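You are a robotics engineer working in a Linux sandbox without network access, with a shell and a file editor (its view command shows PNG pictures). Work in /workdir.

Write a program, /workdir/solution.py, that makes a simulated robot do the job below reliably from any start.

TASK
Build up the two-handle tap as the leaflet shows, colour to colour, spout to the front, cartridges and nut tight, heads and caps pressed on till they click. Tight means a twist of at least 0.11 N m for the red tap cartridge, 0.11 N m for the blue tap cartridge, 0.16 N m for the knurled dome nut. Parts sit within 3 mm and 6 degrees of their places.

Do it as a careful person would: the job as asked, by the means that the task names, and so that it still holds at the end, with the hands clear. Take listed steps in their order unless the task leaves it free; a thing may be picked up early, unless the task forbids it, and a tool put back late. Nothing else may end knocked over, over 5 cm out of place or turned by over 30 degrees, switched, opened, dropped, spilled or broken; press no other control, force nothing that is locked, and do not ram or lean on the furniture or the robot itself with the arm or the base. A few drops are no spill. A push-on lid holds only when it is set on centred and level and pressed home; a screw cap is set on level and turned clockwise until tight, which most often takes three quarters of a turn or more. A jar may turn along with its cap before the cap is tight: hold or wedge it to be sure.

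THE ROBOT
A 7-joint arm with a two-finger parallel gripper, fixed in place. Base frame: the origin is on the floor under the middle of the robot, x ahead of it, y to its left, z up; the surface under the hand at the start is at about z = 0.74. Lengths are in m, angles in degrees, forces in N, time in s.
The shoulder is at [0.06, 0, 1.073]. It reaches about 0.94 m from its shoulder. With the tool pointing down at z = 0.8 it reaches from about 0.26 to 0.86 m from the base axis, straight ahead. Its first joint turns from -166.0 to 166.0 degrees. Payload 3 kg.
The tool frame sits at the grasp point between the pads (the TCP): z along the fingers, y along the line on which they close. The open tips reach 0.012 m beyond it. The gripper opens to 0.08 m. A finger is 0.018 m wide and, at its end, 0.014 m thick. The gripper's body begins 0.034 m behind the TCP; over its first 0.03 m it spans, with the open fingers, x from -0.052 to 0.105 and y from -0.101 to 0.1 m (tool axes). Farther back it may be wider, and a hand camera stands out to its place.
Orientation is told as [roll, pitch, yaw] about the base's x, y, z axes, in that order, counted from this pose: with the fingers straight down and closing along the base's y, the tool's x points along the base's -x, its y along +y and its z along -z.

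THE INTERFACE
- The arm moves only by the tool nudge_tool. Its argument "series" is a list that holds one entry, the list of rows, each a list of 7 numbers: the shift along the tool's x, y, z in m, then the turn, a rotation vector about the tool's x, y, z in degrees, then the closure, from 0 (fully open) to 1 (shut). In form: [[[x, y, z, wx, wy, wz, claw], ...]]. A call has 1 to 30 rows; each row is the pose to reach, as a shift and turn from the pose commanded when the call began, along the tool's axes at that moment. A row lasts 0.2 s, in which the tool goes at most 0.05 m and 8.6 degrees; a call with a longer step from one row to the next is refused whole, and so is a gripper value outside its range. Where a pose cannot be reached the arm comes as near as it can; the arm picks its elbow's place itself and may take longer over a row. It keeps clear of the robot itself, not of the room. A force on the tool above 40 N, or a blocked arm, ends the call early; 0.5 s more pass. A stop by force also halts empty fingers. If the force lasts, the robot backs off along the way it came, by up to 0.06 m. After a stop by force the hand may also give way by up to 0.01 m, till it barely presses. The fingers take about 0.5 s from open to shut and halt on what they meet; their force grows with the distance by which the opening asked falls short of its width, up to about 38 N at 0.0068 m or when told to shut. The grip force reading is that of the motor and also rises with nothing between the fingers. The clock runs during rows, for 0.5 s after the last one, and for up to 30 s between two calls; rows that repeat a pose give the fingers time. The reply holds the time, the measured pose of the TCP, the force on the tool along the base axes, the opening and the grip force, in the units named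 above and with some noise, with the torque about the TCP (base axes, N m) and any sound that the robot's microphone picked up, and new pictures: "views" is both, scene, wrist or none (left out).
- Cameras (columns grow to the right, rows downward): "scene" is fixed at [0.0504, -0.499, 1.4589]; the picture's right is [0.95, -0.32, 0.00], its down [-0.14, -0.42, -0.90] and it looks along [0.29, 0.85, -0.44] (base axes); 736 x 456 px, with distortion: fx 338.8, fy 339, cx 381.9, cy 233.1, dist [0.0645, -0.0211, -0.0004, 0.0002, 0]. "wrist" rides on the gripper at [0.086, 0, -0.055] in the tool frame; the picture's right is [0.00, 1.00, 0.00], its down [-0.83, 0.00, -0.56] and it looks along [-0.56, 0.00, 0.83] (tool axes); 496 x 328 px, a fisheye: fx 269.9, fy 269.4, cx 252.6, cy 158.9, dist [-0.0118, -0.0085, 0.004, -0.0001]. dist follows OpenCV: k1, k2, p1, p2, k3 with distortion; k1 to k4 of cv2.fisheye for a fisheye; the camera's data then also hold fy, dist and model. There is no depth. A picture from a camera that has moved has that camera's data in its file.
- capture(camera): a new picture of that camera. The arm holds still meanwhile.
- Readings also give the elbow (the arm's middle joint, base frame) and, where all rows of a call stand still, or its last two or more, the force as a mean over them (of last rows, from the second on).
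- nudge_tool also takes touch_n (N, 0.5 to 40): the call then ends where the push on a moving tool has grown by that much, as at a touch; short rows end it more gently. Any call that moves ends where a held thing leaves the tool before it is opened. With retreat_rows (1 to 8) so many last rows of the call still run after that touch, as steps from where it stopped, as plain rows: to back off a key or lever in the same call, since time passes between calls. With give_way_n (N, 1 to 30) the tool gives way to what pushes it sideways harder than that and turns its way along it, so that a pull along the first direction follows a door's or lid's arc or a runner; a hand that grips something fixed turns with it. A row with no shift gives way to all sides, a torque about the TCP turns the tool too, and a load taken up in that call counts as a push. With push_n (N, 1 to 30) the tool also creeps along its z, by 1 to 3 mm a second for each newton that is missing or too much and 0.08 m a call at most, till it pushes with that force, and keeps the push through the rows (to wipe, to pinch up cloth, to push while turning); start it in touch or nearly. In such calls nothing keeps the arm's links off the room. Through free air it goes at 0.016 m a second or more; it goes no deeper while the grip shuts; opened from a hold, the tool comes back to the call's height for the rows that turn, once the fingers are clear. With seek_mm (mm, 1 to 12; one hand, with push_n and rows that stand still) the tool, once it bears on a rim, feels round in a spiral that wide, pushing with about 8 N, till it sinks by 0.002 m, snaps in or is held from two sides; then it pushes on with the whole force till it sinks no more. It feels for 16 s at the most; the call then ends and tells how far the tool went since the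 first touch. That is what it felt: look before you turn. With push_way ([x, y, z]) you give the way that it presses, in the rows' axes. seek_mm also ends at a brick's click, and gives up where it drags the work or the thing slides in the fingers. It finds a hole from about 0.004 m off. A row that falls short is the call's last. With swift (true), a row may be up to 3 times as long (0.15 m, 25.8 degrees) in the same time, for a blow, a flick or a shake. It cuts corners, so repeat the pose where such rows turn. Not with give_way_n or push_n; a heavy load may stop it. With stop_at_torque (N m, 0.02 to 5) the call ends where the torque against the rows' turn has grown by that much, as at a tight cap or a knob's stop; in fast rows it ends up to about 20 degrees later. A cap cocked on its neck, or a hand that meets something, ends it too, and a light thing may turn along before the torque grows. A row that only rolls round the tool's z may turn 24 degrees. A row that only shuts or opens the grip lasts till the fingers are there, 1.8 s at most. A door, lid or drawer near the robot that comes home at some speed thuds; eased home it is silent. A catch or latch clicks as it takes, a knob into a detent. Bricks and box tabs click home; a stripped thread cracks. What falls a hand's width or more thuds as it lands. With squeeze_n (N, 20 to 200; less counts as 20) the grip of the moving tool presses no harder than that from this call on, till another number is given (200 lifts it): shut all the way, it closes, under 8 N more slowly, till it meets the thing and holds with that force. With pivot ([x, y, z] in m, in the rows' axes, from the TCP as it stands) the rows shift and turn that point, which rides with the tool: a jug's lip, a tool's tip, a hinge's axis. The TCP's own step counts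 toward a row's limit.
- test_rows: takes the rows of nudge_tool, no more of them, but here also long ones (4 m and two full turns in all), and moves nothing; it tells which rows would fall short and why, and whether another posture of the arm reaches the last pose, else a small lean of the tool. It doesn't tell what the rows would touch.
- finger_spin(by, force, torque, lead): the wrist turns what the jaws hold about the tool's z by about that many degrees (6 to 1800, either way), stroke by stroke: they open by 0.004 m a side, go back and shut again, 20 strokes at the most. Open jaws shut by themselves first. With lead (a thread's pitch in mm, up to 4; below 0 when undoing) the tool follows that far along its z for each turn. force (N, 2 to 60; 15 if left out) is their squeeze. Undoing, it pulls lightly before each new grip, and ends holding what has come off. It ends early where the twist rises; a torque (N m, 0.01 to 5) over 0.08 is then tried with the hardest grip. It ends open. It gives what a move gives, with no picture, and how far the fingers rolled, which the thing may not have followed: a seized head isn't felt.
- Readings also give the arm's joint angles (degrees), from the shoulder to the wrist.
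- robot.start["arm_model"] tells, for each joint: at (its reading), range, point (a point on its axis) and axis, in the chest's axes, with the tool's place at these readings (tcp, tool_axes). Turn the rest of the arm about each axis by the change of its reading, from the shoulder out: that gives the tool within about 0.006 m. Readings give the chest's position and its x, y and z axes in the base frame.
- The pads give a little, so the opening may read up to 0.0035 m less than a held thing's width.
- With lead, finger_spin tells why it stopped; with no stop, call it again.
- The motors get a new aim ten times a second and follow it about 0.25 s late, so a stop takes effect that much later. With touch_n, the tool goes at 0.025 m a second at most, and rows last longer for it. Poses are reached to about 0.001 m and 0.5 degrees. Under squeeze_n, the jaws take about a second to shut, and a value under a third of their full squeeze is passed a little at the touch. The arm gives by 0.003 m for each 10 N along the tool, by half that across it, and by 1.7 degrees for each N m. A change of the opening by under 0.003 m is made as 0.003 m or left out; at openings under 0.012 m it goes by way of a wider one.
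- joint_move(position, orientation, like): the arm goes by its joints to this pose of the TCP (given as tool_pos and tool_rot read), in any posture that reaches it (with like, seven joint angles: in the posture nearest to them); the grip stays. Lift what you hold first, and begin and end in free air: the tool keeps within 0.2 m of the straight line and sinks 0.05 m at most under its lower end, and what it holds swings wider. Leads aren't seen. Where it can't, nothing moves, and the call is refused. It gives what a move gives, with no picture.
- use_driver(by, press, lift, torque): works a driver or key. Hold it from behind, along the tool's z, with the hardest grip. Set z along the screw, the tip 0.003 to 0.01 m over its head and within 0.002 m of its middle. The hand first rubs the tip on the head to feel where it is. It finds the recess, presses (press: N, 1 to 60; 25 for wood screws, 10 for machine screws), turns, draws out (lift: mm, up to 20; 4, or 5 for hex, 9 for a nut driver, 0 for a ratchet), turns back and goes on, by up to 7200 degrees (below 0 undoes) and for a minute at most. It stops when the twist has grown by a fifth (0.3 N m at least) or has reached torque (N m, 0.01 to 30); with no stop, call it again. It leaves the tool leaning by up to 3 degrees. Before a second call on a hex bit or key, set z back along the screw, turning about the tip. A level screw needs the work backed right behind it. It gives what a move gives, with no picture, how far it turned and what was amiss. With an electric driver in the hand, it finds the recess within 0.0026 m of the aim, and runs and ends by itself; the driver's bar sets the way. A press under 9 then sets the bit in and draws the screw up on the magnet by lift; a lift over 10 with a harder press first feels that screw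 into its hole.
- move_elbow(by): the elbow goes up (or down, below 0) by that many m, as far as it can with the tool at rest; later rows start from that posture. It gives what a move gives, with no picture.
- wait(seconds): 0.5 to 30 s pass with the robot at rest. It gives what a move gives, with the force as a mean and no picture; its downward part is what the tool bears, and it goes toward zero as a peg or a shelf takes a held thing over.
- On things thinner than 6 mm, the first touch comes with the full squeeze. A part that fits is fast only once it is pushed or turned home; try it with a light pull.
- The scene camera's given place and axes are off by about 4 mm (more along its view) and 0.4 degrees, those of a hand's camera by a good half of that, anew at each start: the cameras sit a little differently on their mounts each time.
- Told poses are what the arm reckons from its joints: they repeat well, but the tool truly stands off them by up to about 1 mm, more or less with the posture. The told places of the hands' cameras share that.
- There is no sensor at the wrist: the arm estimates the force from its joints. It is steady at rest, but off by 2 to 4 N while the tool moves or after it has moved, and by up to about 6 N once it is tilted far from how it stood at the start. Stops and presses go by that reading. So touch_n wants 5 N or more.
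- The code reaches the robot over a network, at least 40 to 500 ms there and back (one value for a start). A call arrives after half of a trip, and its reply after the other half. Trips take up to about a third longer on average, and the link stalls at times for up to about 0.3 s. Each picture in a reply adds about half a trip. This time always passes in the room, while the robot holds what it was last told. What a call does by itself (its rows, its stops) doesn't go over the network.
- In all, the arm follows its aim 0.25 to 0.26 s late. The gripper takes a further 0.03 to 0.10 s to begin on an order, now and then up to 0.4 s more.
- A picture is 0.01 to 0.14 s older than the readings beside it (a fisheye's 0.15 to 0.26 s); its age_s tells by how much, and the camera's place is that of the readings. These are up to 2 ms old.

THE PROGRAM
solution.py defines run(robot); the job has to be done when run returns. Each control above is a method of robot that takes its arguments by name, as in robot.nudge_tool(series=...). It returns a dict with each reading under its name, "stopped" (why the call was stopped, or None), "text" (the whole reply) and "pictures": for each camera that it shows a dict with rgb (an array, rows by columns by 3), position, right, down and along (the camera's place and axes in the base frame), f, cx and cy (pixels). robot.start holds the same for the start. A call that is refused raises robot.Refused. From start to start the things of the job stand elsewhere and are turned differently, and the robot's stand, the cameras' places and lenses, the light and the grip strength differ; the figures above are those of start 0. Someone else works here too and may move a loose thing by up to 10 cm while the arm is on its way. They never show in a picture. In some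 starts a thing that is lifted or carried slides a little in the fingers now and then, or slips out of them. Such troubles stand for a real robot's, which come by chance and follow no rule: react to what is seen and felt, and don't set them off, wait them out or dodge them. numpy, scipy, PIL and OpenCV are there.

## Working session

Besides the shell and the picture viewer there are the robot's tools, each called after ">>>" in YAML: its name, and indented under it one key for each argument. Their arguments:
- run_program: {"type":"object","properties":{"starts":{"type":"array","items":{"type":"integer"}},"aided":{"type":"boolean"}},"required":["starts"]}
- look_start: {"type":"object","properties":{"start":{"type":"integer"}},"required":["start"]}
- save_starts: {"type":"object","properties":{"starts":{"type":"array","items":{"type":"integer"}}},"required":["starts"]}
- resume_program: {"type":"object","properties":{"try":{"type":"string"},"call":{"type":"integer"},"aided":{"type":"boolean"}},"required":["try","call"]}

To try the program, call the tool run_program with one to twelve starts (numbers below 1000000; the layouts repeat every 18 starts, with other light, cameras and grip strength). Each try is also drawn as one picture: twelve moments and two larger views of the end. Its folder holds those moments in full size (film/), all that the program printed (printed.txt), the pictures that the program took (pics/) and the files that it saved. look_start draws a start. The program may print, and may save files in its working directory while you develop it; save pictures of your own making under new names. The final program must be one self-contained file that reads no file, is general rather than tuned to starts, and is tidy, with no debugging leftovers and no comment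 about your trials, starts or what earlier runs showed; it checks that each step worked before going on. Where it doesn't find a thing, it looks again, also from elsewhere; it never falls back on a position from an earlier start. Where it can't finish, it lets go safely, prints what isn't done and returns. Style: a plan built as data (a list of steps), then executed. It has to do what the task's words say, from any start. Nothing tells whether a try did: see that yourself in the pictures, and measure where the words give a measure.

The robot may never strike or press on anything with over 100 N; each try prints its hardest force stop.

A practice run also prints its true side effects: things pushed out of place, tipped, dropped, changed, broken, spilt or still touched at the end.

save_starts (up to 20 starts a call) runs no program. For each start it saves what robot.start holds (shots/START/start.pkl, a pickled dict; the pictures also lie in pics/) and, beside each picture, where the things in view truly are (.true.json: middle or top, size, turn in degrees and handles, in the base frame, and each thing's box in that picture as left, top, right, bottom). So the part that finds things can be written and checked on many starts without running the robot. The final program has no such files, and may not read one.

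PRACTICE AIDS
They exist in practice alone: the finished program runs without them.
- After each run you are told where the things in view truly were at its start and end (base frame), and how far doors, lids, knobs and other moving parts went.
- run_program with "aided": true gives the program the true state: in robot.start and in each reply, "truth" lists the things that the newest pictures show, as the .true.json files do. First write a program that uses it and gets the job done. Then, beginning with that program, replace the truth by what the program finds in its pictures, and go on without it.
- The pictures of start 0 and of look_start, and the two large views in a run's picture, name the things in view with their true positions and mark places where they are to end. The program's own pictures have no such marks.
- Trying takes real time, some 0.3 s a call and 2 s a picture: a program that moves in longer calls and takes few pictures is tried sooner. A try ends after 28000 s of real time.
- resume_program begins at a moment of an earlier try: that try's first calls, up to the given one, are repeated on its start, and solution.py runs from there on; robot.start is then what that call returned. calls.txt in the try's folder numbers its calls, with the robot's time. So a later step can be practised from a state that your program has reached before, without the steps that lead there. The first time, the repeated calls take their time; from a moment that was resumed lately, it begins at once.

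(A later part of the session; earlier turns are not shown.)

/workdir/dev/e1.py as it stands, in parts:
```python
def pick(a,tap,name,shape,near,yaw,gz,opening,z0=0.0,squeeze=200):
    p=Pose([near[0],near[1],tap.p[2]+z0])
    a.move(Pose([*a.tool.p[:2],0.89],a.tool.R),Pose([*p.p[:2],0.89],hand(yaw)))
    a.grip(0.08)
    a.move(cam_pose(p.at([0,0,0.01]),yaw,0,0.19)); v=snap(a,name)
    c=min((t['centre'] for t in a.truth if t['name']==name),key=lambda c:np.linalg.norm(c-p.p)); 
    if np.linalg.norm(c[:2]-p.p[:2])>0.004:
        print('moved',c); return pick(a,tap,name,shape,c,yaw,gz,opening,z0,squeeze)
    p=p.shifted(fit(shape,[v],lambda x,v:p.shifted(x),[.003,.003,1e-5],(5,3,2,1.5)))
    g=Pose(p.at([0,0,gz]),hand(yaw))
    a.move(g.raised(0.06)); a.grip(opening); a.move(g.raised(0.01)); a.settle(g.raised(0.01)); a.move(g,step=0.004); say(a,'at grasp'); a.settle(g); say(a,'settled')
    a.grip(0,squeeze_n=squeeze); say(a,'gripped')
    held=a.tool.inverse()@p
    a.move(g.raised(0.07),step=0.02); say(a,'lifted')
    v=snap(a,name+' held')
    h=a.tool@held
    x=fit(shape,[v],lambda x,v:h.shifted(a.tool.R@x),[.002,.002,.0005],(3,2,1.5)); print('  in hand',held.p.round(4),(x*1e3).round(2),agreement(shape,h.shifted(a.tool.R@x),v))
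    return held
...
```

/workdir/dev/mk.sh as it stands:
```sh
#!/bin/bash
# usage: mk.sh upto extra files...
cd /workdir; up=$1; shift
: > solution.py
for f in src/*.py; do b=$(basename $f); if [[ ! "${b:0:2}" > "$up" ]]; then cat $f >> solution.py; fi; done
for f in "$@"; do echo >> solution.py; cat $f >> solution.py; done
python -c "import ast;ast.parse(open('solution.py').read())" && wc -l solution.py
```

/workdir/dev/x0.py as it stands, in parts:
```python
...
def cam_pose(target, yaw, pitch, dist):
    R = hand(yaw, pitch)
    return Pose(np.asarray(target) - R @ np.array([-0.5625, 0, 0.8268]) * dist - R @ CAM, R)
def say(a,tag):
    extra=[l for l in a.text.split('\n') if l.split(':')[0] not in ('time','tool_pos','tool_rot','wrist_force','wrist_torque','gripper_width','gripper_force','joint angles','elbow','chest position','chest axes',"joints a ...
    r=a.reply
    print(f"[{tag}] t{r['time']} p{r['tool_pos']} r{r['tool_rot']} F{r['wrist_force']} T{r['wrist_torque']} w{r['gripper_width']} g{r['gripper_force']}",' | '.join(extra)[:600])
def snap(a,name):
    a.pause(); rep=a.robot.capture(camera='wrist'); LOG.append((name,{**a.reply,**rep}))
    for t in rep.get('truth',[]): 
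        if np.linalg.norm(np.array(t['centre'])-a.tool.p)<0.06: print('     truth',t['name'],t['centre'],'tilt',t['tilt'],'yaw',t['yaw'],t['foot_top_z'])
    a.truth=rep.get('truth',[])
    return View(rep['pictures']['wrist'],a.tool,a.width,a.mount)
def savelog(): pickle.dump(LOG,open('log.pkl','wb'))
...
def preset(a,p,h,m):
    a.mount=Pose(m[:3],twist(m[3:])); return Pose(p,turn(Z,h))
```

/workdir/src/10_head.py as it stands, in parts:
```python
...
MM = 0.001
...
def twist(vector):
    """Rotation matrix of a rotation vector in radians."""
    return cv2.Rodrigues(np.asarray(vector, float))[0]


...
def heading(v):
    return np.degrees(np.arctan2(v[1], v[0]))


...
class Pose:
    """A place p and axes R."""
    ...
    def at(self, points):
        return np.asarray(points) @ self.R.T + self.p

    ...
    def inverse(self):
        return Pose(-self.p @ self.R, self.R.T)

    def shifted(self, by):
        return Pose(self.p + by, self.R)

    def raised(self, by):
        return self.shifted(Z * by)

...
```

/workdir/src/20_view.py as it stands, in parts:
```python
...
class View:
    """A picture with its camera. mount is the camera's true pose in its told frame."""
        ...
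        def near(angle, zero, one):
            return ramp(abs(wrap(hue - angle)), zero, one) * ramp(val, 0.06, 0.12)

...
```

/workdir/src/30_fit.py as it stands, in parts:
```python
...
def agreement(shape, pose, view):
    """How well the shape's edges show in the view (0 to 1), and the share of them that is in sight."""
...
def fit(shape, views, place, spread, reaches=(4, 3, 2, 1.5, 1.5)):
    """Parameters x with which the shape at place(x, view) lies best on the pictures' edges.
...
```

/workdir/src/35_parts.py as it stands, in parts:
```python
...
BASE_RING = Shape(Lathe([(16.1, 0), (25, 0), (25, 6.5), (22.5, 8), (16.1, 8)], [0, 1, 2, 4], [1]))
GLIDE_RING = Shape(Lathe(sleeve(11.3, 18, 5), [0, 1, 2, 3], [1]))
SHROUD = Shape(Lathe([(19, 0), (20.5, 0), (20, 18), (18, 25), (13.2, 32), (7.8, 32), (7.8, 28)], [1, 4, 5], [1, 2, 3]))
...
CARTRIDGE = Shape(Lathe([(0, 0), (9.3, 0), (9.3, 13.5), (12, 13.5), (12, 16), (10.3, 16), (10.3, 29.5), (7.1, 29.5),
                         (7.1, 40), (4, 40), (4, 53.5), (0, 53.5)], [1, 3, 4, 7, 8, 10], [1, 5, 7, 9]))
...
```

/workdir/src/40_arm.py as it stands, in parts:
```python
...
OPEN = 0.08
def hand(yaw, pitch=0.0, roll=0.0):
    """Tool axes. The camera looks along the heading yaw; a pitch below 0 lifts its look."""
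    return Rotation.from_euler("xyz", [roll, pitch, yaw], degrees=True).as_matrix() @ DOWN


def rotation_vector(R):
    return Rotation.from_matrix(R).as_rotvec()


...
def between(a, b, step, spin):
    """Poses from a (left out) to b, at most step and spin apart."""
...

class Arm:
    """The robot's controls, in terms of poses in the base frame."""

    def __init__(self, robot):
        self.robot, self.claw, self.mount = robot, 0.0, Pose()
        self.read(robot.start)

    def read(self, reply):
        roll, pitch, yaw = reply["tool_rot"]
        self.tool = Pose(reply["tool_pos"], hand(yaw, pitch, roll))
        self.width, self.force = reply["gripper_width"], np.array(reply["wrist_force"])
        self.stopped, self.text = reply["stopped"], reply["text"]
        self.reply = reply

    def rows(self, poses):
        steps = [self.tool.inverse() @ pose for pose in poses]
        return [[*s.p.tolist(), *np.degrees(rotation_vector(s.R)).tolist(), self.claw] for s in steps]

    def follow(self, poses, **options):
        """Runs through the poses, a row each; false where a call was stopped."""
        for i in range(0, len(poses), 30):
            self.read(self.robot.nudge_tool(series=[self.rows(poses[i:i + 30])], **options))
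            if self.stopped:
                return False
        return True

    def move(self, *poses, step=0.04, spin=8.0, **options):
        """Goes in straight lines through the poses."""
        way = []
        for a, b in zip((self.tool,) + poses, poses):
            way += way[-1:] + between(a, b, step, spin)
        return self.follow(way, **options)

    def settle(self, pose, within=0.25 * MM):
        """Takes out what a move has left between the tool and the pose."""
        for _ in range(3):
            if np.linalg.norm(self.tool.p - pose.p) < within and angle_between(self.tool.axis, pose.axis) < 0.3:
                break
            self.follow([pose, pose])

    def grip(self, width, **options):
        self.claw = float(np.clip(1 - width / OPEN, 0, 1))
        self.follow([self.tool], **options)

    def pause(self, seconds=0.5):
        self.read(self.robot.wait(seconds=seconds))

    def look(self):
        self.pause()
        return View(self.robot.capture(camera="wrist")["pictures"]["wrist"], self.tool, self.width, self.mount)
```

>>> run_program:
  starts: [9]
  aided: true

```text
start 9: the program ran to its end; ended at 107 s after 84 calls; force stops 0; side effects: none; picture: runs/009_start9/film.png
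truly, at the start (base frame, m): base ring middle [0.115, 0.661, 0.744], turned 121.0 degrees; valve shroud middle [0.104, 0.4, 0.756], turned -104.0 degrees; base ring middle [0.075, 0.508, 0.744], turned -149.0 degrees; valve shroud middle [0.192, 0.478, 0.756], turned -11.0 degrees; glide ring middle [0.414, 0.439, 0.742], turned 171.0 degrees; glide ring middle [0.516, 0.404, 0.742], turned 10.0 degrees; swivel spout middle [0.666, 0.502, 0.794], turned -10.0 degrees; red tap cartridge middle [0.215, 0.571, 0.77], turned 2.0 degrees; red tap head middle [0.356, 0.363, 0.754], turned 15.0 degrees; red index cap middle [0.298, 0.468, 0.747], turned 130.0 degrees; blue tap cartridge middle [0.155, 0.569, 0.77], turned 2.0 degrees; blue tap head middle [0.279, 0.392, 0.754], turned 11.0 degrees; blue index cap middle [0.352, 0.458, 0.747], turned -14.0 degrees; knurled dome nut middle [0.48, 0.464, 0.752], turned -96.0 degrees
truly, at the end (base frame, m): base ring middle [0.115, 0.661, 0.744], turned 121.0 degrees; valve shroud middle [0.104, 0.4, 0.756], turned -104.0 degrees; base ring middle [0.075, 0.508, 0.744], turned -149.0 degrees; valve shroud middle [0.192, 0.478, 0.756], turned -11.0 degrees; glide ring middle [0.414, 0.439, 0.742], turned 171.0 degrees; glide ring middle [0.516, 0.404, 0.742], turned 10.0 degrees; swivel spout middle [0.666, 0.502, 0.794], turned -10.0 degrees; red tap cartridge middle [0.215, 0.571, 0.77], turned 2.0 degrees; red tap head middle [0.356, 0.363, 0.754], turned 15.0 degrees; red index cap middle [0.298, 0.468, 0.747], turned 130.0 degrees; blue tap cartridge middle [0.155, 0.569, 0.77], turned 2.0 degrees; blue tap head middle [0.279, 0.392, 0.754], turned 11.0 degrees; blue index cap middle [0.352, 0.458, 0.747], turned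 -14.0 degrees; knurled dome nut middle [0.48, 0.464, 0.752], turned -96.0 degrees; spout rest middle [0.666, 0.506, 0.763], turned -10.0 degrees; tap leaflet middle [0.393, 0.737, 0.873], turned -1.0 degrees
6] 
out                    t  66.3 err [ 0.3 -0.6 -0.5] [ 0.1 -0.1 -0.1] F [-0.6  0.1  1.5] 
in from [-0.02, 0, 0]  t  67.4 err [-0.7  0.3 -0.2] [ 0.1 -0.  -0.1] F [-1.3  0.3  1.5] 
out                    t  68.5 err [-0.2 -0.6 -0.5] [ 0.2 -0.1 -0.1] F [ 0.2 -0.1  3. ] 
in from [0, -0.02, 0]  t  69.5 err [-0.1 -0.6 -0.5] [ 0.   0.  -0.2] F [-0.9 -0.2  1.8] 
out                    t  70.6 err [-0.8 -0.4 -0.6] [ 0.1 -0.  -0.1] F [-0.5 -0.6  2.5] 
in from [0, 0, 0.02]   t  71.8 err [-0.9 -0.2 -0.5] [ 0.1 -0.1 -0.1] F [-0.8  0.2  1.6] 
out                    t  72.9 err [-0.5  0.   0.4] [ 0.1 -0.1 -0.1] F [-0.4  0.5  1.8] 
in from [0, 0, -0.02]  t  73.9 err [-0.8 -0.4 -0.7] [ 0.1 -0.  -0.1] F [ 0.  -1.1  1.4] 
down 3                 t  75.0 err [-0.5 -0.2 -0.2] [ 0.1 -0.1 -0.1] F [-0.5 -0.8  1.4] 
down 6                 t  76.1 err [-0.6 -0.3  0. ] [ 0.1 -0.1 -0.1] F [-0.1 -1.   1.7] 
down 9                 t  77.1 err [-0.7 -0.1 -0.4] [ 0.1 -0.1 -0.1] F [-0.3 -1.7  1.5] 
down 12                t  78.2 err [-0.6 -0.2  0.1] [ 0.1 -0.1 -0.1] F [-0.5 -1.4  1.6] 
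down 15                t  79.3 err [-0.4 -0.1 -0.6] [ 0.1 -0.1 -0.1] F [-0.7 -1.6  1.3] 
down 18                t  80.3 err [-0.5  0.1 -0.4] [ 0.1 -0.1 -0.1] F [-0.7 -1.2  1.7] 
down 21                t  81.4 err [-0.6 -0.1 -0.2] [ 0.1 -0.1 -0.1] F [-1.  -0.7  1.3] 
home                   t  82.4 err [-0.9 -0.2 -0.5] [ 0.1 -0.1 -0.1] F [-0.8 -0.1  0.8] 
down slow              t  85.3 err [-0.6  0.   0.1] [ 0.1 -0.1 -0.1] F [-0.4  1.2  0.8] 
home                   t  86.4 err [-1.   0.  -0.7] [ 0.1 -0.  -0.1] F [-0.5  1.3  0.8] 
down touch             t  89.2 err [-0.5  0.1 -0.1] [ 0.1 -0.1 -0.1] F [-1.   0.3  1. ] 
home                   t  90.3 err [-0.8 -0.3 -1. ] [ 0.1 -0.  -0.1] F [-1.3 -1.5  0.7] 
out                    t  91.4 err [-0.3 -0.2 -0.8] [ 0.1 -0.  -0.1] F [-1.3 -1.2  1.6] 
dither from [0.02, 0, 0] t  94.5 err [ 0.1 -0.2 -0.4] [ 0.1 -0.1 -0.1] F [-1.2  0.8  1.9] 
out                    t  95.6 err [-0.7 -0.5  0.2] [-0.  -0.1 -0.1] F [-0.9  1.2  1. ] 
dither from [0, 0.02, 0] t  98.7 err [-0.5  0.  -0.5] [ 0.1 -0.1 -0.1] F [-1.3  0.1  1. ] 
out                    t  99.8 err [-0.8 -0.7 -0.4] [ 0.1 -0.1 -0.1] F [-1.2  0.3  1.2] 
dither from [-0.02, 0, 0] t 102.9 err [-0.2 -0.2 -0.7] [ 0.1 -0.1 -0.1] F [-1.1  0.3  0.9] 
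out                    t 104.0 err [-0.2  0.2 -0.1] [ 0.2 -0.1 -0.1] F [-0.6  0.2  1.8] 
dither from [0, -0.02, 0] t 107.0 err [-0.3 -0.3  0. ] [0. 0. 0.] F [-1.2 -0.7  0.6]
```

```bash
cd /workdir; cat runs/009_start9/printed.txt
```

```text
big                    t   3.1 err [-0.8  0.4  0.2] [ 0.  -0.1  0.1] F [-1.3  0.3  1.3] 
wait .5                t   4.6 err [-0.5  0.2  0.2] [ 0.1 -0.1 -0.1] F [-0.9  0.1  1. ] 
wait 2                 t   7.4 err [-0.5  0.2  0.1] [ 0.1 -0.1 -0.1] F [-0.9  0.1  1. ] 
repeat                 t   9.3 err [-0.5  0.2  0.2] [ 0.1 -0.1 -0.1] F [-0.9  0.2  1.1] 
x+0.3                  t  10.4 err [-0.8  0.2  0.2] [ 0.1 -0.1 -0.1] F [-0.9  0.1  1. ] 
x+0.6                  t  11.4 err [-0.2 -0.7  0.1] [ 0.1 -0.1 -0.1] F [-0.7  0.5  1.3] 
x+0.9                  t  12.6 err [-0.2 -0.2  0.2] [ 0.1 -0.1 -0.1] F [-0.7  0.4  1.5] 
x+1.2                  t  13.6 err [-0.3  0.   0.1] [ 0.1 -0.1 -0.1] F [-0.8  0.2  1.3] 
x+1.5                  t  14.7 err [-0.6  0.   0.1] [ 0.1 -0.1 -0.1] F [-0.8  0.2  1.3] 
x+1.8                  t  15.8 err [-0.9  0.   0.1] [ 0.1 -0.1 -0.1] F [-0.8  0.1  1.3] 
x back 1.5             t  16.9 err [-0.6  0.   0.1] [ 0.1 -0.1 -0.1] F [-0.8  0.2  1.3] 
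x back 1.2             t  18.0 err [-0.3  0.   0.1] [ 0.1 -0.1 -0.1] F [-0.7  0.1  1.3] 
x back 0.9             t  19.1 err [0.  0.  0.1] [ 0.1 -0.1 -0.1] F [-0.7  0.2  1.3] 
x back 0.6             t  20.1 err [0.3 0.  0.1] [ 0.1 -0.1 -0.1] F [-0.7  0.2  1.3] 
x back 0.3             t  21.2 err [-0.1 -0.7  0.1] [ 0.1 -0.1 -0.1] F [-0.5 -0.3  1.5] 
x back 0.0             t  22.3 err [-0.4  0.4  0. ] [ 0.1 -0.1 -0.1] F [-1.   0.   1.9] 
x back -0.3            t  23.4 err [-0.1  0.2  0. ] [ 0.1 -0.1 -0.1] F [-1.   0.   1.9] 
x back -0.6            t  24.5 err [0.2 0.2 0. ] [ 0.1 -0.1 -0.1] F [-1.   0.1  2. ] 
x back -0.9            t  25.5 err [-0.2 -0.7  0.2] [ 0.1 -0.1 -0.1] F [-0.8 -0.4  1.8] 
home                   t  26.6 err [-0.4  0.2  0. ] [ 0.1 -0.1 -0.1] F [-0.9 -0.3  2.1] 
y+0.3                  t  27.6 err [-0.5 -0.1  0.1] [ 0.1 -0.1 -0.1] F [-0.9 -0.3  2.1] 
y+0.6                  t  28.7 err [-0.4 -0.4  0.1] [ 0.1 -0.1 -0.1] F [-1.  -0.4  2.1] 
y+0.9                  t  29.7 err [-0.4 -0.7  0.1] [ 0.1 -0.1 -0.1] F [-0.9 -0.3  2.2] 
y+1.2                  t  30.8 err [-0.2  0.7  0.1] [ 0.1 -0.1 -0.1] F [-1.1 -0.3  2.1] 
y+1.5                  t  31.9 err [-0.2  0.3  0.1] [ 0.1 -0.1 -0.1] F [-1.1 -0.3  2.1] 
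y+1.8                  t  33.0 err [-0.2 -0.   0.1] [ 0.1 -0.1 -0.1] F [-1.1 -0.3  2.2] 
y back 1.5             t  34.0 err [-0.2  0.3  0.1] [ 0.1 -0.1 -0.1] F [-1.  -0.3  2.2] 
y back 1.2             t  35.1 err [-0.2  0.6  0.1] [ 0.1 -0.1 -0.1] F [-1.1 -0.4  2.1] 
y back 0.9             t  36.1 err [-0.2  0.9  0.1] [ 0.1 -0.1 -0.1] F [-1.1 -0.4  2.1] 
y back 0.6             t  37.2 err [-0.2 -0.4  0.2] [ 0.1 -0.1 -0.1] F [-1.4 -0.2  2.3] 
y back 0.3             t  38.3 err [-0.2 -0.   0.2] [ 0.1 -0.1 -0.1] F [-1.4 -0.2  2.2] 
y back 0.0             t  39.3 err [-0.2  0.3  0.2] [ 0.1 -0.1 -0.1] F [-1.4 -0.2  2.2] 
y back -0.3            t  40.4 err [-0.2  0.6  0.2] [ 0.1 -0.1 -0.1] F [-1.4 -0.2  2.2] 
y back -0.6            t  41.4 err [-0.2 -0.5 -0.2] [ 0.1 -0.1 -0.1] F [-1.6  0.5  2.4] 
y back -0.9            t  42.5 err [-0.5  0.2 -0.4] [ 0.1 -0.1 -0.1] F [-1.8  0.5  2.4] 
home                   t  43.6 err [ 0.3  0.1 -0.1] [ 0.1 -0.1 -0.1] F [-1.5  0.5  2.1] 
z+0.3                  t  44.6 err [ 0.2 -0.1 -0.5] [ 0.1 -0.1 -0.1] F [-1.8  0.2  2.1] 
z+0.6                  t  45.7 err [ 0.2 -0.1 -0.8] [ 0.1 -0.1 -0.1] F [-1.7  0.2  2.1] 
z+0.9                  t  46.7 err [ 0.1 -0.1  0. ] [ 0.1 -0.1 -0.1] F [-1.4  0.3  2. ] 
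z+1.2                  t  47.9 err [ 0.1 -0.1 -0.4] [ 0.1 -0.1 -0.1] F [-1.4  0.3  1.9] 
z+1.5                  t  48.9 err [ 0.1 -0.1 -0.7] [ 0.1 -0.1 -0.1] F [-1.3  0.3  1.9] 
z+1.8                  t  50.0 err [0.3 0.  0.1] [ 0.1 -0.1 -0.1] F [-1.2  0.2  2.2] 
z back 1.5             t  51.1 err [ 0.3 -0.1  0.3] [ 0.1 -0.1 -0.1] F [-1.2  0.2  2.1] 
z back 1.2             t  52.1 err [ 0.2 -0.2 -0.3] [ 0.1 -0.1 -0.1] F [-1.   0.3  2.1] 
z back 0.9             t  53.3 err [ 0.2 -0.1  0.1] [ 0.1 -0.1 -0.1] F [-1.   0.3  2.1] 
z back 0.6             t  54.3 err [ 0.2 -0.1  0.4] [ 0.1 -0.1 -0.1] F [-1.   0.3  2.1] 
z back 0.3             t  55.4 err [ 0.1  0.  -0.5] [ 0.1 -0.1 -0.1] F [-1.2  0.2  2.1] 
z back 0.0             t  56.6 err [ 0.1  0.  -0.1] [ 0.1 -0.1 -0.1] F [-1.2  0.1  2.1] 
z back -0.3            t  57.7 err [0.1 0.  0.2] [ 0.1 -0.1 -0.1] F [-1.2  0.1  2.2] 
z back -0.6            t  58.8 err [ 0.1  0.1 -0.8] [ 0.1 -0.1 -0.1] F [-1.4  0.   2.1] 
z back -0.9            t  59.8 err [ 0.1  0.1 -0.4] [ 0.1 -0.1 -0.1] F [-1.4  0.   2.1] 
home                   t  60.8 err [ 0.2  0.  -0.3] [ 0.1 -0.1 -0.1] F [-1.1  0.   1.9] 
out                    t  61.9 err [-0.3 -0.3 -0.1] [ 0.1 -0.  -0.1] F [-1.3  0.4  2.1] 
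in from [0.02, 0, 0]   t  63.0 err [ 0.6 -0.2 -0.3] [ 0.1 -0.2 -0.1] F [0.  0.5 1.4] 
out                    t  64.0 err [0.  0.2 0. ] [-0.  -0.1 -0.1] F [ 0.4 -0.2  1. ] 
in from [0, 0.02, 0]   t  65.2 err [-0.4  0.  -0.2] [ 0.2 -0.1 -0.1] F [ 0.5 -0.3  0.6] 
out                    t  66.3 err [ 0.3 -0.6 -0.5] [ 0.1 -0.1 -0.1] F [-0.6  0.1  1.5] 
in from [-0.02, 0, 0]  t  67.4 err [-0.7  0.3 -0.2] [ 0.1 -0.  -0.1] F [-1.3  0.3  1.5] 
out                    t  68.5 err [-0.2 -0.6 -0.5] [ 0.2 -0.1 -0.1] F [ 0.2 -0.1  3. ] 
in from [0, -0.02, 0]  t  69.5 err [-0.1 -0.6 -0.5] [ 0.   0.  -0.2] F [-0.9 -0.2  1.8] 
out                    t  70.6 err [-0.8 -0.4 -0.6] [ 0.1 -0.  -0.1] F [-0.5 -0.6  2.5] 
in from [0, 0, 0.02]   t  71.8 err [-0.9 -0.2 -0.5] [ 0.1 -0.1 -0.1] F [-0.8  0.2  1.6] 
out                    t  72.9 err [-0.5  0.   0.4] [ 0.1 -0.1 -0.1] F [-0.4  0.5  1.8] 
in from [0, 0, -0.02]  t  73.9 err [-0.8 -0.4 -0.7] [ 0.1 -0.  -0.1] F [ 0.  -1.1  1.4] 
down 3                 t  75.0 err [-0.5 -0.2 -0.2] [ 0.1 -0.1 -0.1] F [-0.5 -0.8  1.4] 
down 6                 t  76.1 err [-0.6 -0.3  0. ] [ 0.1 -0.1 -0.1] F [-0.1 -1.   1.7] 
down 9                 t  77.1 err [-0.7 -0.1 -0.4] [ 0.1 -0.1 -0.1] F [-0.3 -1.7  1.5] 
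down 12                t  78.2 err [-0.6 -0.2  0.1] [ 0.1 -0.1 -0.1] F [-0.5 -1.4  1.6] 
down 15                t  79.3 err [-0.4 -0.1 -0.6] [ 0.1 -0.1 -0.1] F [-0.7 -1.6  1.3] 
down 18                t  80.3 err [-0.5  0.1 -0.4] [ 0.1 -0.1 -0.1] F [-0.7 -1.2  1.7] 
down 21                t  81.4 err [-0.6 -0.1 -0.2] [ 0.1 -0.1 -0.1] F [-1.  -0.7  1.3] 
home                   t  82.4 err [-0.9 -0.2 -0.5] [ 0.1 -0.1 -0.1] F [-0.8 -0.1  0.8] 
down slow              t  85.3 err [-0.6  0.   0.1] [ 0.1 -0.1 -0.1] F [-0.4  1.2  0.8] 
home                   t  86.4 err [-1.   0.  -0.7] [ 0.1 -0.  -0.1] F [-0.5  1.3  0.8] 
down touch             t  89.2 err [-0.5  0.1 -0.1] [ 0.1 -0.1 -0.1] F [-1.   0.3  1. ] 
home                   t  90.3 err [-0.8 -0.3 -1. ] [ 0.1 -0.  -0.1] F [-1.3 -1.5  0.7] 
out                    t  91.4 err [-0.3 -0.2 -0.8] [ 0.1 -0.  -0.1] F [-1.3 -1.2  1.6] 
dither from [0.02, 0, 0] t  94.5 err [ 0.1 -0.2 -0.4] [ 0.1 -0.1 -0.1] F [-1.2  0.8  1.9] 
out                    t  95.6 err [-0.7 -0.5  0.2] [-0.  -0.1 -0.1] F [-0.9  1.2  1. ] 
dither from [0, 0.02, 0] t  98.7 err [-0.5  0.  -0.5] [ 0.1 -0.1 -0.1] F [-1.3  0.1  1. ] 
out                    t  99.8 err [-0.8 -0.7 -0.4] [ 0.1 -0.1 -0.1] F [-1.2  0.3  1.2] 
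dither from [-0.02, 0, 0] t 102.9 err [-0.2 -0.2 -0.7] [ 0.1 -0.1 -0.1] F [-1.1  0.3  0.9] 
out                    t 104.0 err [-0.2  0.2 -0.1] [ 0.2 -0.1 -0.1] F [-0.6  0.2  1.8] 
dither from [0, -0.02, 0] t 107.0 err [-0.3 -0.3  0. ] [0. 0. 0.] F [-1.2 -0.7  0.6] 
```

```bash
cd /workdir; python - <<'EOF'
s=open('src/40_arm.py').read()
i=s.index('class Arm:')
s=s[:i]+'''class Arm:
    """The robot's controls, in terms of poses in the base frame.

    tool is the measured pose and aim the commanded one, which rows start from.
    """

    def __init__(self, robot):
        self.robot, self.claw, self.mount = robot, 0.0, Pose()
        self.read(robot.start)

    def read(self, reply, aim=None):
        roll, pitch, yaw = reply["tool_rot"]
        self.tool = Pose(reply["tool_pos"], hand(yaw, pitch, roll))
        self.width, self.force = reply["gripper_width"], np.array(reply["wrist_force"])
        self.stopped, self.text = reply["stopped"], reply["text"]
        self.aim = aim if aim and not self.stopped else self.tool
        self.reply = reply

    def rows(self, poses):
        steps = [self.aim.inverse() @ pose for pose in poses]
        return [[*s.p.tolist(), *np.degrees(rotation_vector(s.R)).tolist(), self.claw] for s in steps]

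    def follow(self, poses, **options):
        """Runs through the poses, a row each; false where a call was stopped."""
        for i in range(0, len(poses), 30):
            part = poses[i:i + 30]
            self.read(self.robot.nudge_tool(series=[self.rows(part)], **options), part[-1])
            if self.stopped:
                return False
        return True

    def trust(self, share):
        """In free air the measured pose tells where the commanded one has drifted to."""
        off = self.aim.inverse() @ self.tool
        self.aim = self.aim @ Pose(share * off.p, twist(share * rotation_vector(off.R)))

    def move(self, *poses, step=0.04, spin=8.0, **options):
        """Goes in straight lines through the poses."""
        way = []
        for a, b in zip((self.aim,) + poses, poses):
            way += way[-1:] + between(a, b, step, spin)
        done = self.follow(way, **options)
        self.trust(0.4)
        return done

    def settle(self, pose, within=0.35 * MM):
        """Steps up and back until the joints' friction leaves the tool straight over the pose."""
        for _ in range(5):
            if np.linalg.norm((self.tool.p - pose.p)[:2]) < within:
                break
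            self.follow([pose.raised(1.5 * MM), pose, pose])
            self.trust(0.6)

    def grip(self, width, **options):
        self.claw = float(np.clip(1 - width / OPEN, 0, 1))
        self.follow([self.aim], **options)

    def pause(self, seconds=0.5):
        self.read(self.robot.wait(seconds=seconds), self.aim)

    def look(self):
        self.pause()
        return View(self.robot.capture(camera="wrist")["pictures"]["wrist"], self.tool, self.width, self.mount)
'''
open('src/40_arm.py','w').write(s)
EOF
cat > dev/e1h.py <<'EOF'
def pick(a,tap,name,shape,near,yaw,gz,opening,z0=0.0,squeeze=200):
    p=Pose([near[0],near[1],tap.p[2]+z0])
    a.move(Pose([*a.tool.p[:2],0.89],a.tool.R),Pose([*p.p[:2],0.89],hand(yaw)))
    a.grip(0.08)
    a.move(cam_pose(p.at([0,0,0.01]),yaw,0,0.19)); v=snap(a,name)
    c=min((t['centre'] for t in a.truth if t['name']==name),key=lambda c:np.linalg.norm(c-p.p)); 
    if np.linalg.norm(c[:2]-p.p[:2])>0.004:
        print('moved',c); return pick(a,tap,name,shape,c,yaw,gz,opening,z0,squeeze)
    p=p.shifted(fit(shape,[v],lambda x,v:p.shifted(x),[.003,.003,1e-5],(5,3,2,1.5)))
    print('==',name,'seen at',p.p.round(4),c)
    g=Pose(p.at([0,0,gz]),hand(yaw))
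    a.move(g.raised(0.06)); a.grip(opening); a.move(g.raised(0.012),touch_n=10); a.settle(g.raised(0.012)); a.move(g,step=0.004,touch_n=8); say(a,'at grasp')
    a.grip(0,squeeze_n=squeeze); say(a,'gripped')
    held=a.tool.inverse()@p
    a.move(g.raised(0.07),step=0.02); say(a,'lifted')
    v=snap(a,name+' held')
    h=a.tool@held
    x=fit(shape,[v],lambda x,v:h.shifted(a.tool.R@x),[.002,.002,.0005],(3,2,1.5)); print('  in hand',held.p.round(4),(x*1e3).round(2),agreement(shape,h.shifted(a.tool.R@x),v))
    held.p[1]=0
    return held
def over(a,held,place,yaw,h,top=0.9):
    R=hand(yaw); g=Pose(place-R@held.p,R)
    a.move(Pose([*a.tool.p[:2],top],a.tool.R),Pose([*g.p[:2],top],R))
    a.move(g.raised(h)); a.settle(g.raised(h)); say(a,'over'); rel(a,g)
    return g
def rel(a,g): print('   rel',((a.tool.p-g.p)*1e3).round(1))
def put(a,held,place,yaw,h,name,top=0.9,touch=6):
    g=over(a,held,place,yaw,h,top); snap(a,name+' over')
    a.move(g.raised(-0.003),step=0.004,touch_n=touch); say(a,'down'); rel(a,g); snap(a,name+' down')
    return g
def leave(a,name,extra=0.012):
    a.grip(a.width+extra); a.move(a.aim.raised(0.05)); snap(a,name+' placed')
def spin(a,g,torque):
    for k in range(3):
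        a.read(a.robot.finger_spin(by=1500,force=15,lead=1.5,torque=torque)); say(a,'spin'); rel(a,g); snap(a,'spun')
        a.claw=1-a.width/0.08
        if a.stopped or 'twist' in a.text: break
EOF
cat > dev/e3.py <<'EOF'
def run(robot):
    a=Arm(robot); T={}
    for t in robot.start['truth']: T.setdefault(t['name'],[]).append(np.array(t['centre']))
    tap=preset(a,[0.40109, 0.57382, 0.73905], -0.2304,[-0.00101, -0.00083, -0.00432, -0.00447, 0.00071, 0.00539]); ty=heading(tap.R[:,1])
    try:
        for i,(u,dy,py) in enumerate(((-0.09,-45,90),(0.09,45,180))):
            held=pick(a,tap,'base ring',BASE_RING,T['base ring'][i],py,0.0138,0.065)
            put(a,held,tap.at([u,0,0.044]),ty+dy,0.02,'ring'); leave(a,'ring')
        for n,u,dy in (('red',-0.09,-45),('blue',0.09,45)):
            held=pick(a,tap,n+' tap cartridge',CARTRIDGE,T[n+' tap cartridge'][0],ty+45,0.031,0.04,0.003)
            g=put(a,held,tap.at([u,0,0.046]),ty+dy,0.02,'cart'); spin(a,g,0.16); leave(a,'cart',0.004)
        for i,(u,dy,py) in enumerate(((-0.09,-45,180),(0.09,45,90))):
            held=pick(a,tap,'valve shroud',SHROUD,T['valve shroud'][i],py,0.023,0.055)
            put(a,held,tap.at([u,0,0.052]),ty+dy,0.052,'shroud'); leave(a,'shroud')
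        held=pick(a,tap,'glide ring',GLIDE_RING,T['glide ring'][0],ty,0.0135,0.05)
        g=put(a,held,tap.at([0,0,0.044]),ty+60,0.066,'glide'); leave(a,'glide')
    finally:
        savelog()
EOF
dev/mk.sh 40 dev/x0.py dev/e1h.py dev/e3.py
```

```text
606 solution.py
```

```bash
cd /workdir; sed -i "s/tap.at(\[0,0,0.044\]),ty+60,0.066/tap.at([0,0,0.066]),ty+60,0.044/" dev/e3.py; dev/mk.sh 40 dev/x0.py dev/e1h.py dev/e3.py
```

```text
606 solution.py
```

>>> run_program:
  starts: [9]
  aided: true

```text
start 9: the program ran to its end; ended at 482 s after 210 calls; force stops 0; side effects: none; picture: runs/010_start9/film.png
truly, at the start (base frame, m): base ring middle [0.115, 0.661, 0.744], turned 121.0 degrees; valve shroud middle [0.104, 0.4, 0.756], turned -104.0 degrees; base ring middle [0.075, 0.508, 0.744], turned -149.0 degrees; valve shroud middle [0.192, 0.478, 0.756], turned -11.0 degrees; glide ring middle [0.414, 0.439, 0.742], turned 171.0 degrees; glide ring middle [0.516, 0.404, 0.742], turned 10.0 degrees; swivel spout middle [0.666, 0.502, 0.794], turned -10.0 degrees; red tap cartridge middle [0.215, 0.571, 0.77], turned 2.0 degrees; red tap head middle [0.356, 0.363, 0.754], turned 15.0 degrees; red index cap middle [0.298, 0.468, 0.747], turned 130.0 degrees; blue tap cartridge middle [0.155, 0.569, 0.77], turned 2.0 degrees; blue tap head middle [0.279, 0.392, 0.754], turned 11.0 degrees; blue index cap middle [0.352, 0.458, 0.747], turned -14.0 degrees; knurled dome nut middle [0.48, 0.464, 0.752], turned -96.0 degrees
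truly, at the end (base frame, m): base ring middle [0.311, 0.575, 0.788], turned 76.0 degrees; valve shroud middle [0.31, 0.575, 0.808], turned 120.0 degrees; base ring middle [0.49, 0.574, 0.788], turned 165.0 degrees; valve shroud middle [0.491, 0.575, 0.808], turned 31.0 degrees; glide ring middle [0.4, 0.575, 0.786], turned -129.0 degrees; glide ring middle [0.516, 0.404, 0.742], turned 10.0 degrees; swivel spout middle [0.666, 0.502, 0.794], turned -10.0 degrees; red tap cartridge middle [0.31, 0.575, 0.813], turned 157.0 degrees; red tap head middle [0.356, 0.363, 0.754], turned 15.0 degrees; red index cap middle [0.298, 0.468, 0.747], turned 130.0 degrees; blue tap cartridge middle [0.49, 0.575, 0.813], turned 2.0 degrees; blue tap head middle [0.279, 0.392, 0.754], turned 11.0 degrees; blue index cap middle [0.352, 0.458, 0.747], turned -14.0 degrees; knurled dome nut middle [0.48, 0.464, 0.752], turned -96.0 degrees; tap leaflet middle [0.394, 0.742, 0.873], turned -2.0 degrees; valve block middle [0.185, 0.57, 0.748], turned 2.0 degrees
 157.0 [0.786, 0.84]
== valve shroud seen at [0.1929 0.4772 0.7391] [0.192, 0.478, 0.756]
[at grasp] t417.8 p[0.193, 0.4771, 0.762] r[0.0, 0.1, 89.7] F[-1.0, 0.0, 1.4] T[0.06, -0.24, -0.17] w0.055 g0.0 
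[gripped] t419.5 p[0.1929, 0.4771, 0.7618] r[-0.1, 0.1, 89.7] F[-1.2, -0.1, 1.4] T[0.15, -0.25, -0.13] w0.0394 g29.9 mean force: [-1.17, -0.08, 1.5]
[lifted] t421.2 p[0.1931, 0.4769, 0.832] r[0.0, 0.1, 89.7] F[0.0, 1.1, -0.3] T[-0.01, -0.11, -0.11] w0.0394 g30.1 
     truth valve shroud [0.193, 0.477, 0.826] tilt 0 yaw -11.0 [0.81, 0.842]
  in hand [-0.0001  0.      0.0227] [ 0.09 -0.71 -0.35] (0.43053963780403137, 0.8175675675675675)
[over] t434.6 p[0.4916, 0.5731, 0.8659] r[-0.2, 0.0, 134.8] F[-1.7, 0.6, 1.7] T[0.03, -0.3, -0.11] w0.0394 g30.8 
   rel [ 0.4 -0.3 52.1]
     truth valve shroud [0.491, 0.574, 0.86] tilt 0 yaw 33.0 [0.844, 0.876]
     truth blue tap cartridge [0.49, 0.575, 0.813] tilt 0 yaw 2.0 [0.786, 0.84]
[down] t440.2 p[0.4916, 0.5741, 0.8136] r[-0.3, 0.0, 134.8] F[-1.1, 0.0, 5.5] T[0.07, -0.24, 0.0] w0.0394 g29.6 
   rel [ 0.4  0.7 -0.2]
     truth base ring [0.49, 0.574, 0.788] tilt 0 yaw 165.0 [0.784, 0.792]
     truth valve shroud [0.491, 0.575, 0.808] tilt 0 yaw 31.0 [0.792, 0.824]
     truth blue tap cartridge [0.49, 0.575, 0.813] tilt 0 yaw 2.0 [0.786, 0.84]
     truth valve shroud [0.491, 0.575, 0.808] tilt 0 yaw 31.0 [0.792, 0.824]
     truth blue tap cartridge [0.49, 0.575, 0.813] tilt 0 yaw 2.0 [0.786, 0.84]
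== glide ring seen at [0.4149 0.4375 0.7391] [0.414, 0.439, 0.742]
[at grasp] t461.1 p[0.4145, 0.4378, 0.7522] r[0.1, 0.1, 89.5] F[-1.7, 0.5, 1.3] T[0.12, -0.35, 0.07] w0.0499 g0.2 
[gripped] t462.4 p[0.4145, 0.4376, 0.7531] r[0.1, 0.1, 89.6] F[-1.7, 0.2, 1.8] T[0.13, -0.4, 0.03] w0.0343 g30.3 mean force: [-1.76, 0.21, 1.82]
[lifted] t464.0 p[0.4147, 0.4374, 0.8223] r[0.1, 0.1, 89.5] F[-0.5, 0.6, 1.9] T[0.11, -0.17, -0.18] w0.0343 g30.1 
     truth glide ring [0.414, 0.439, 0.812] tilt 0 yaw 171.0 [0.809, 0.814]
  in hand [ 0.0001 -0.0004  0.014 ] [-0.67 -0.26 -0.1 ] (0.5064268112182617, 0.7677419354838709)
[over] t470.2 p[0.4011, 0.5737, 0.8628] r[0.2, 0.0, 150.0] F[-0.4, 0.3, 1.3] T[0.01, -0.2, -0.06] w0.0343 g30.3 
   rel [ 0.1 -0.1 43.7]
     truth glide ring [0.4, 0.575, 0.852] tilt 0 yaw -129.0 [0.85, 0.855]
[down] t475.4 p[0.4009, 0.5736, 0.8167] r[0.3, 0.0, 150.0] F[-2.1, -0.2, 2.0] T[0.06, -0.31, 0.02] w0.0343 g30.2 
   rel [-0.1 -0.2 -2.4]
     truth glide ring [0.4, 0.575, 0.806] tilt 0 yaw -129.0 [0.804, 0.809]
```

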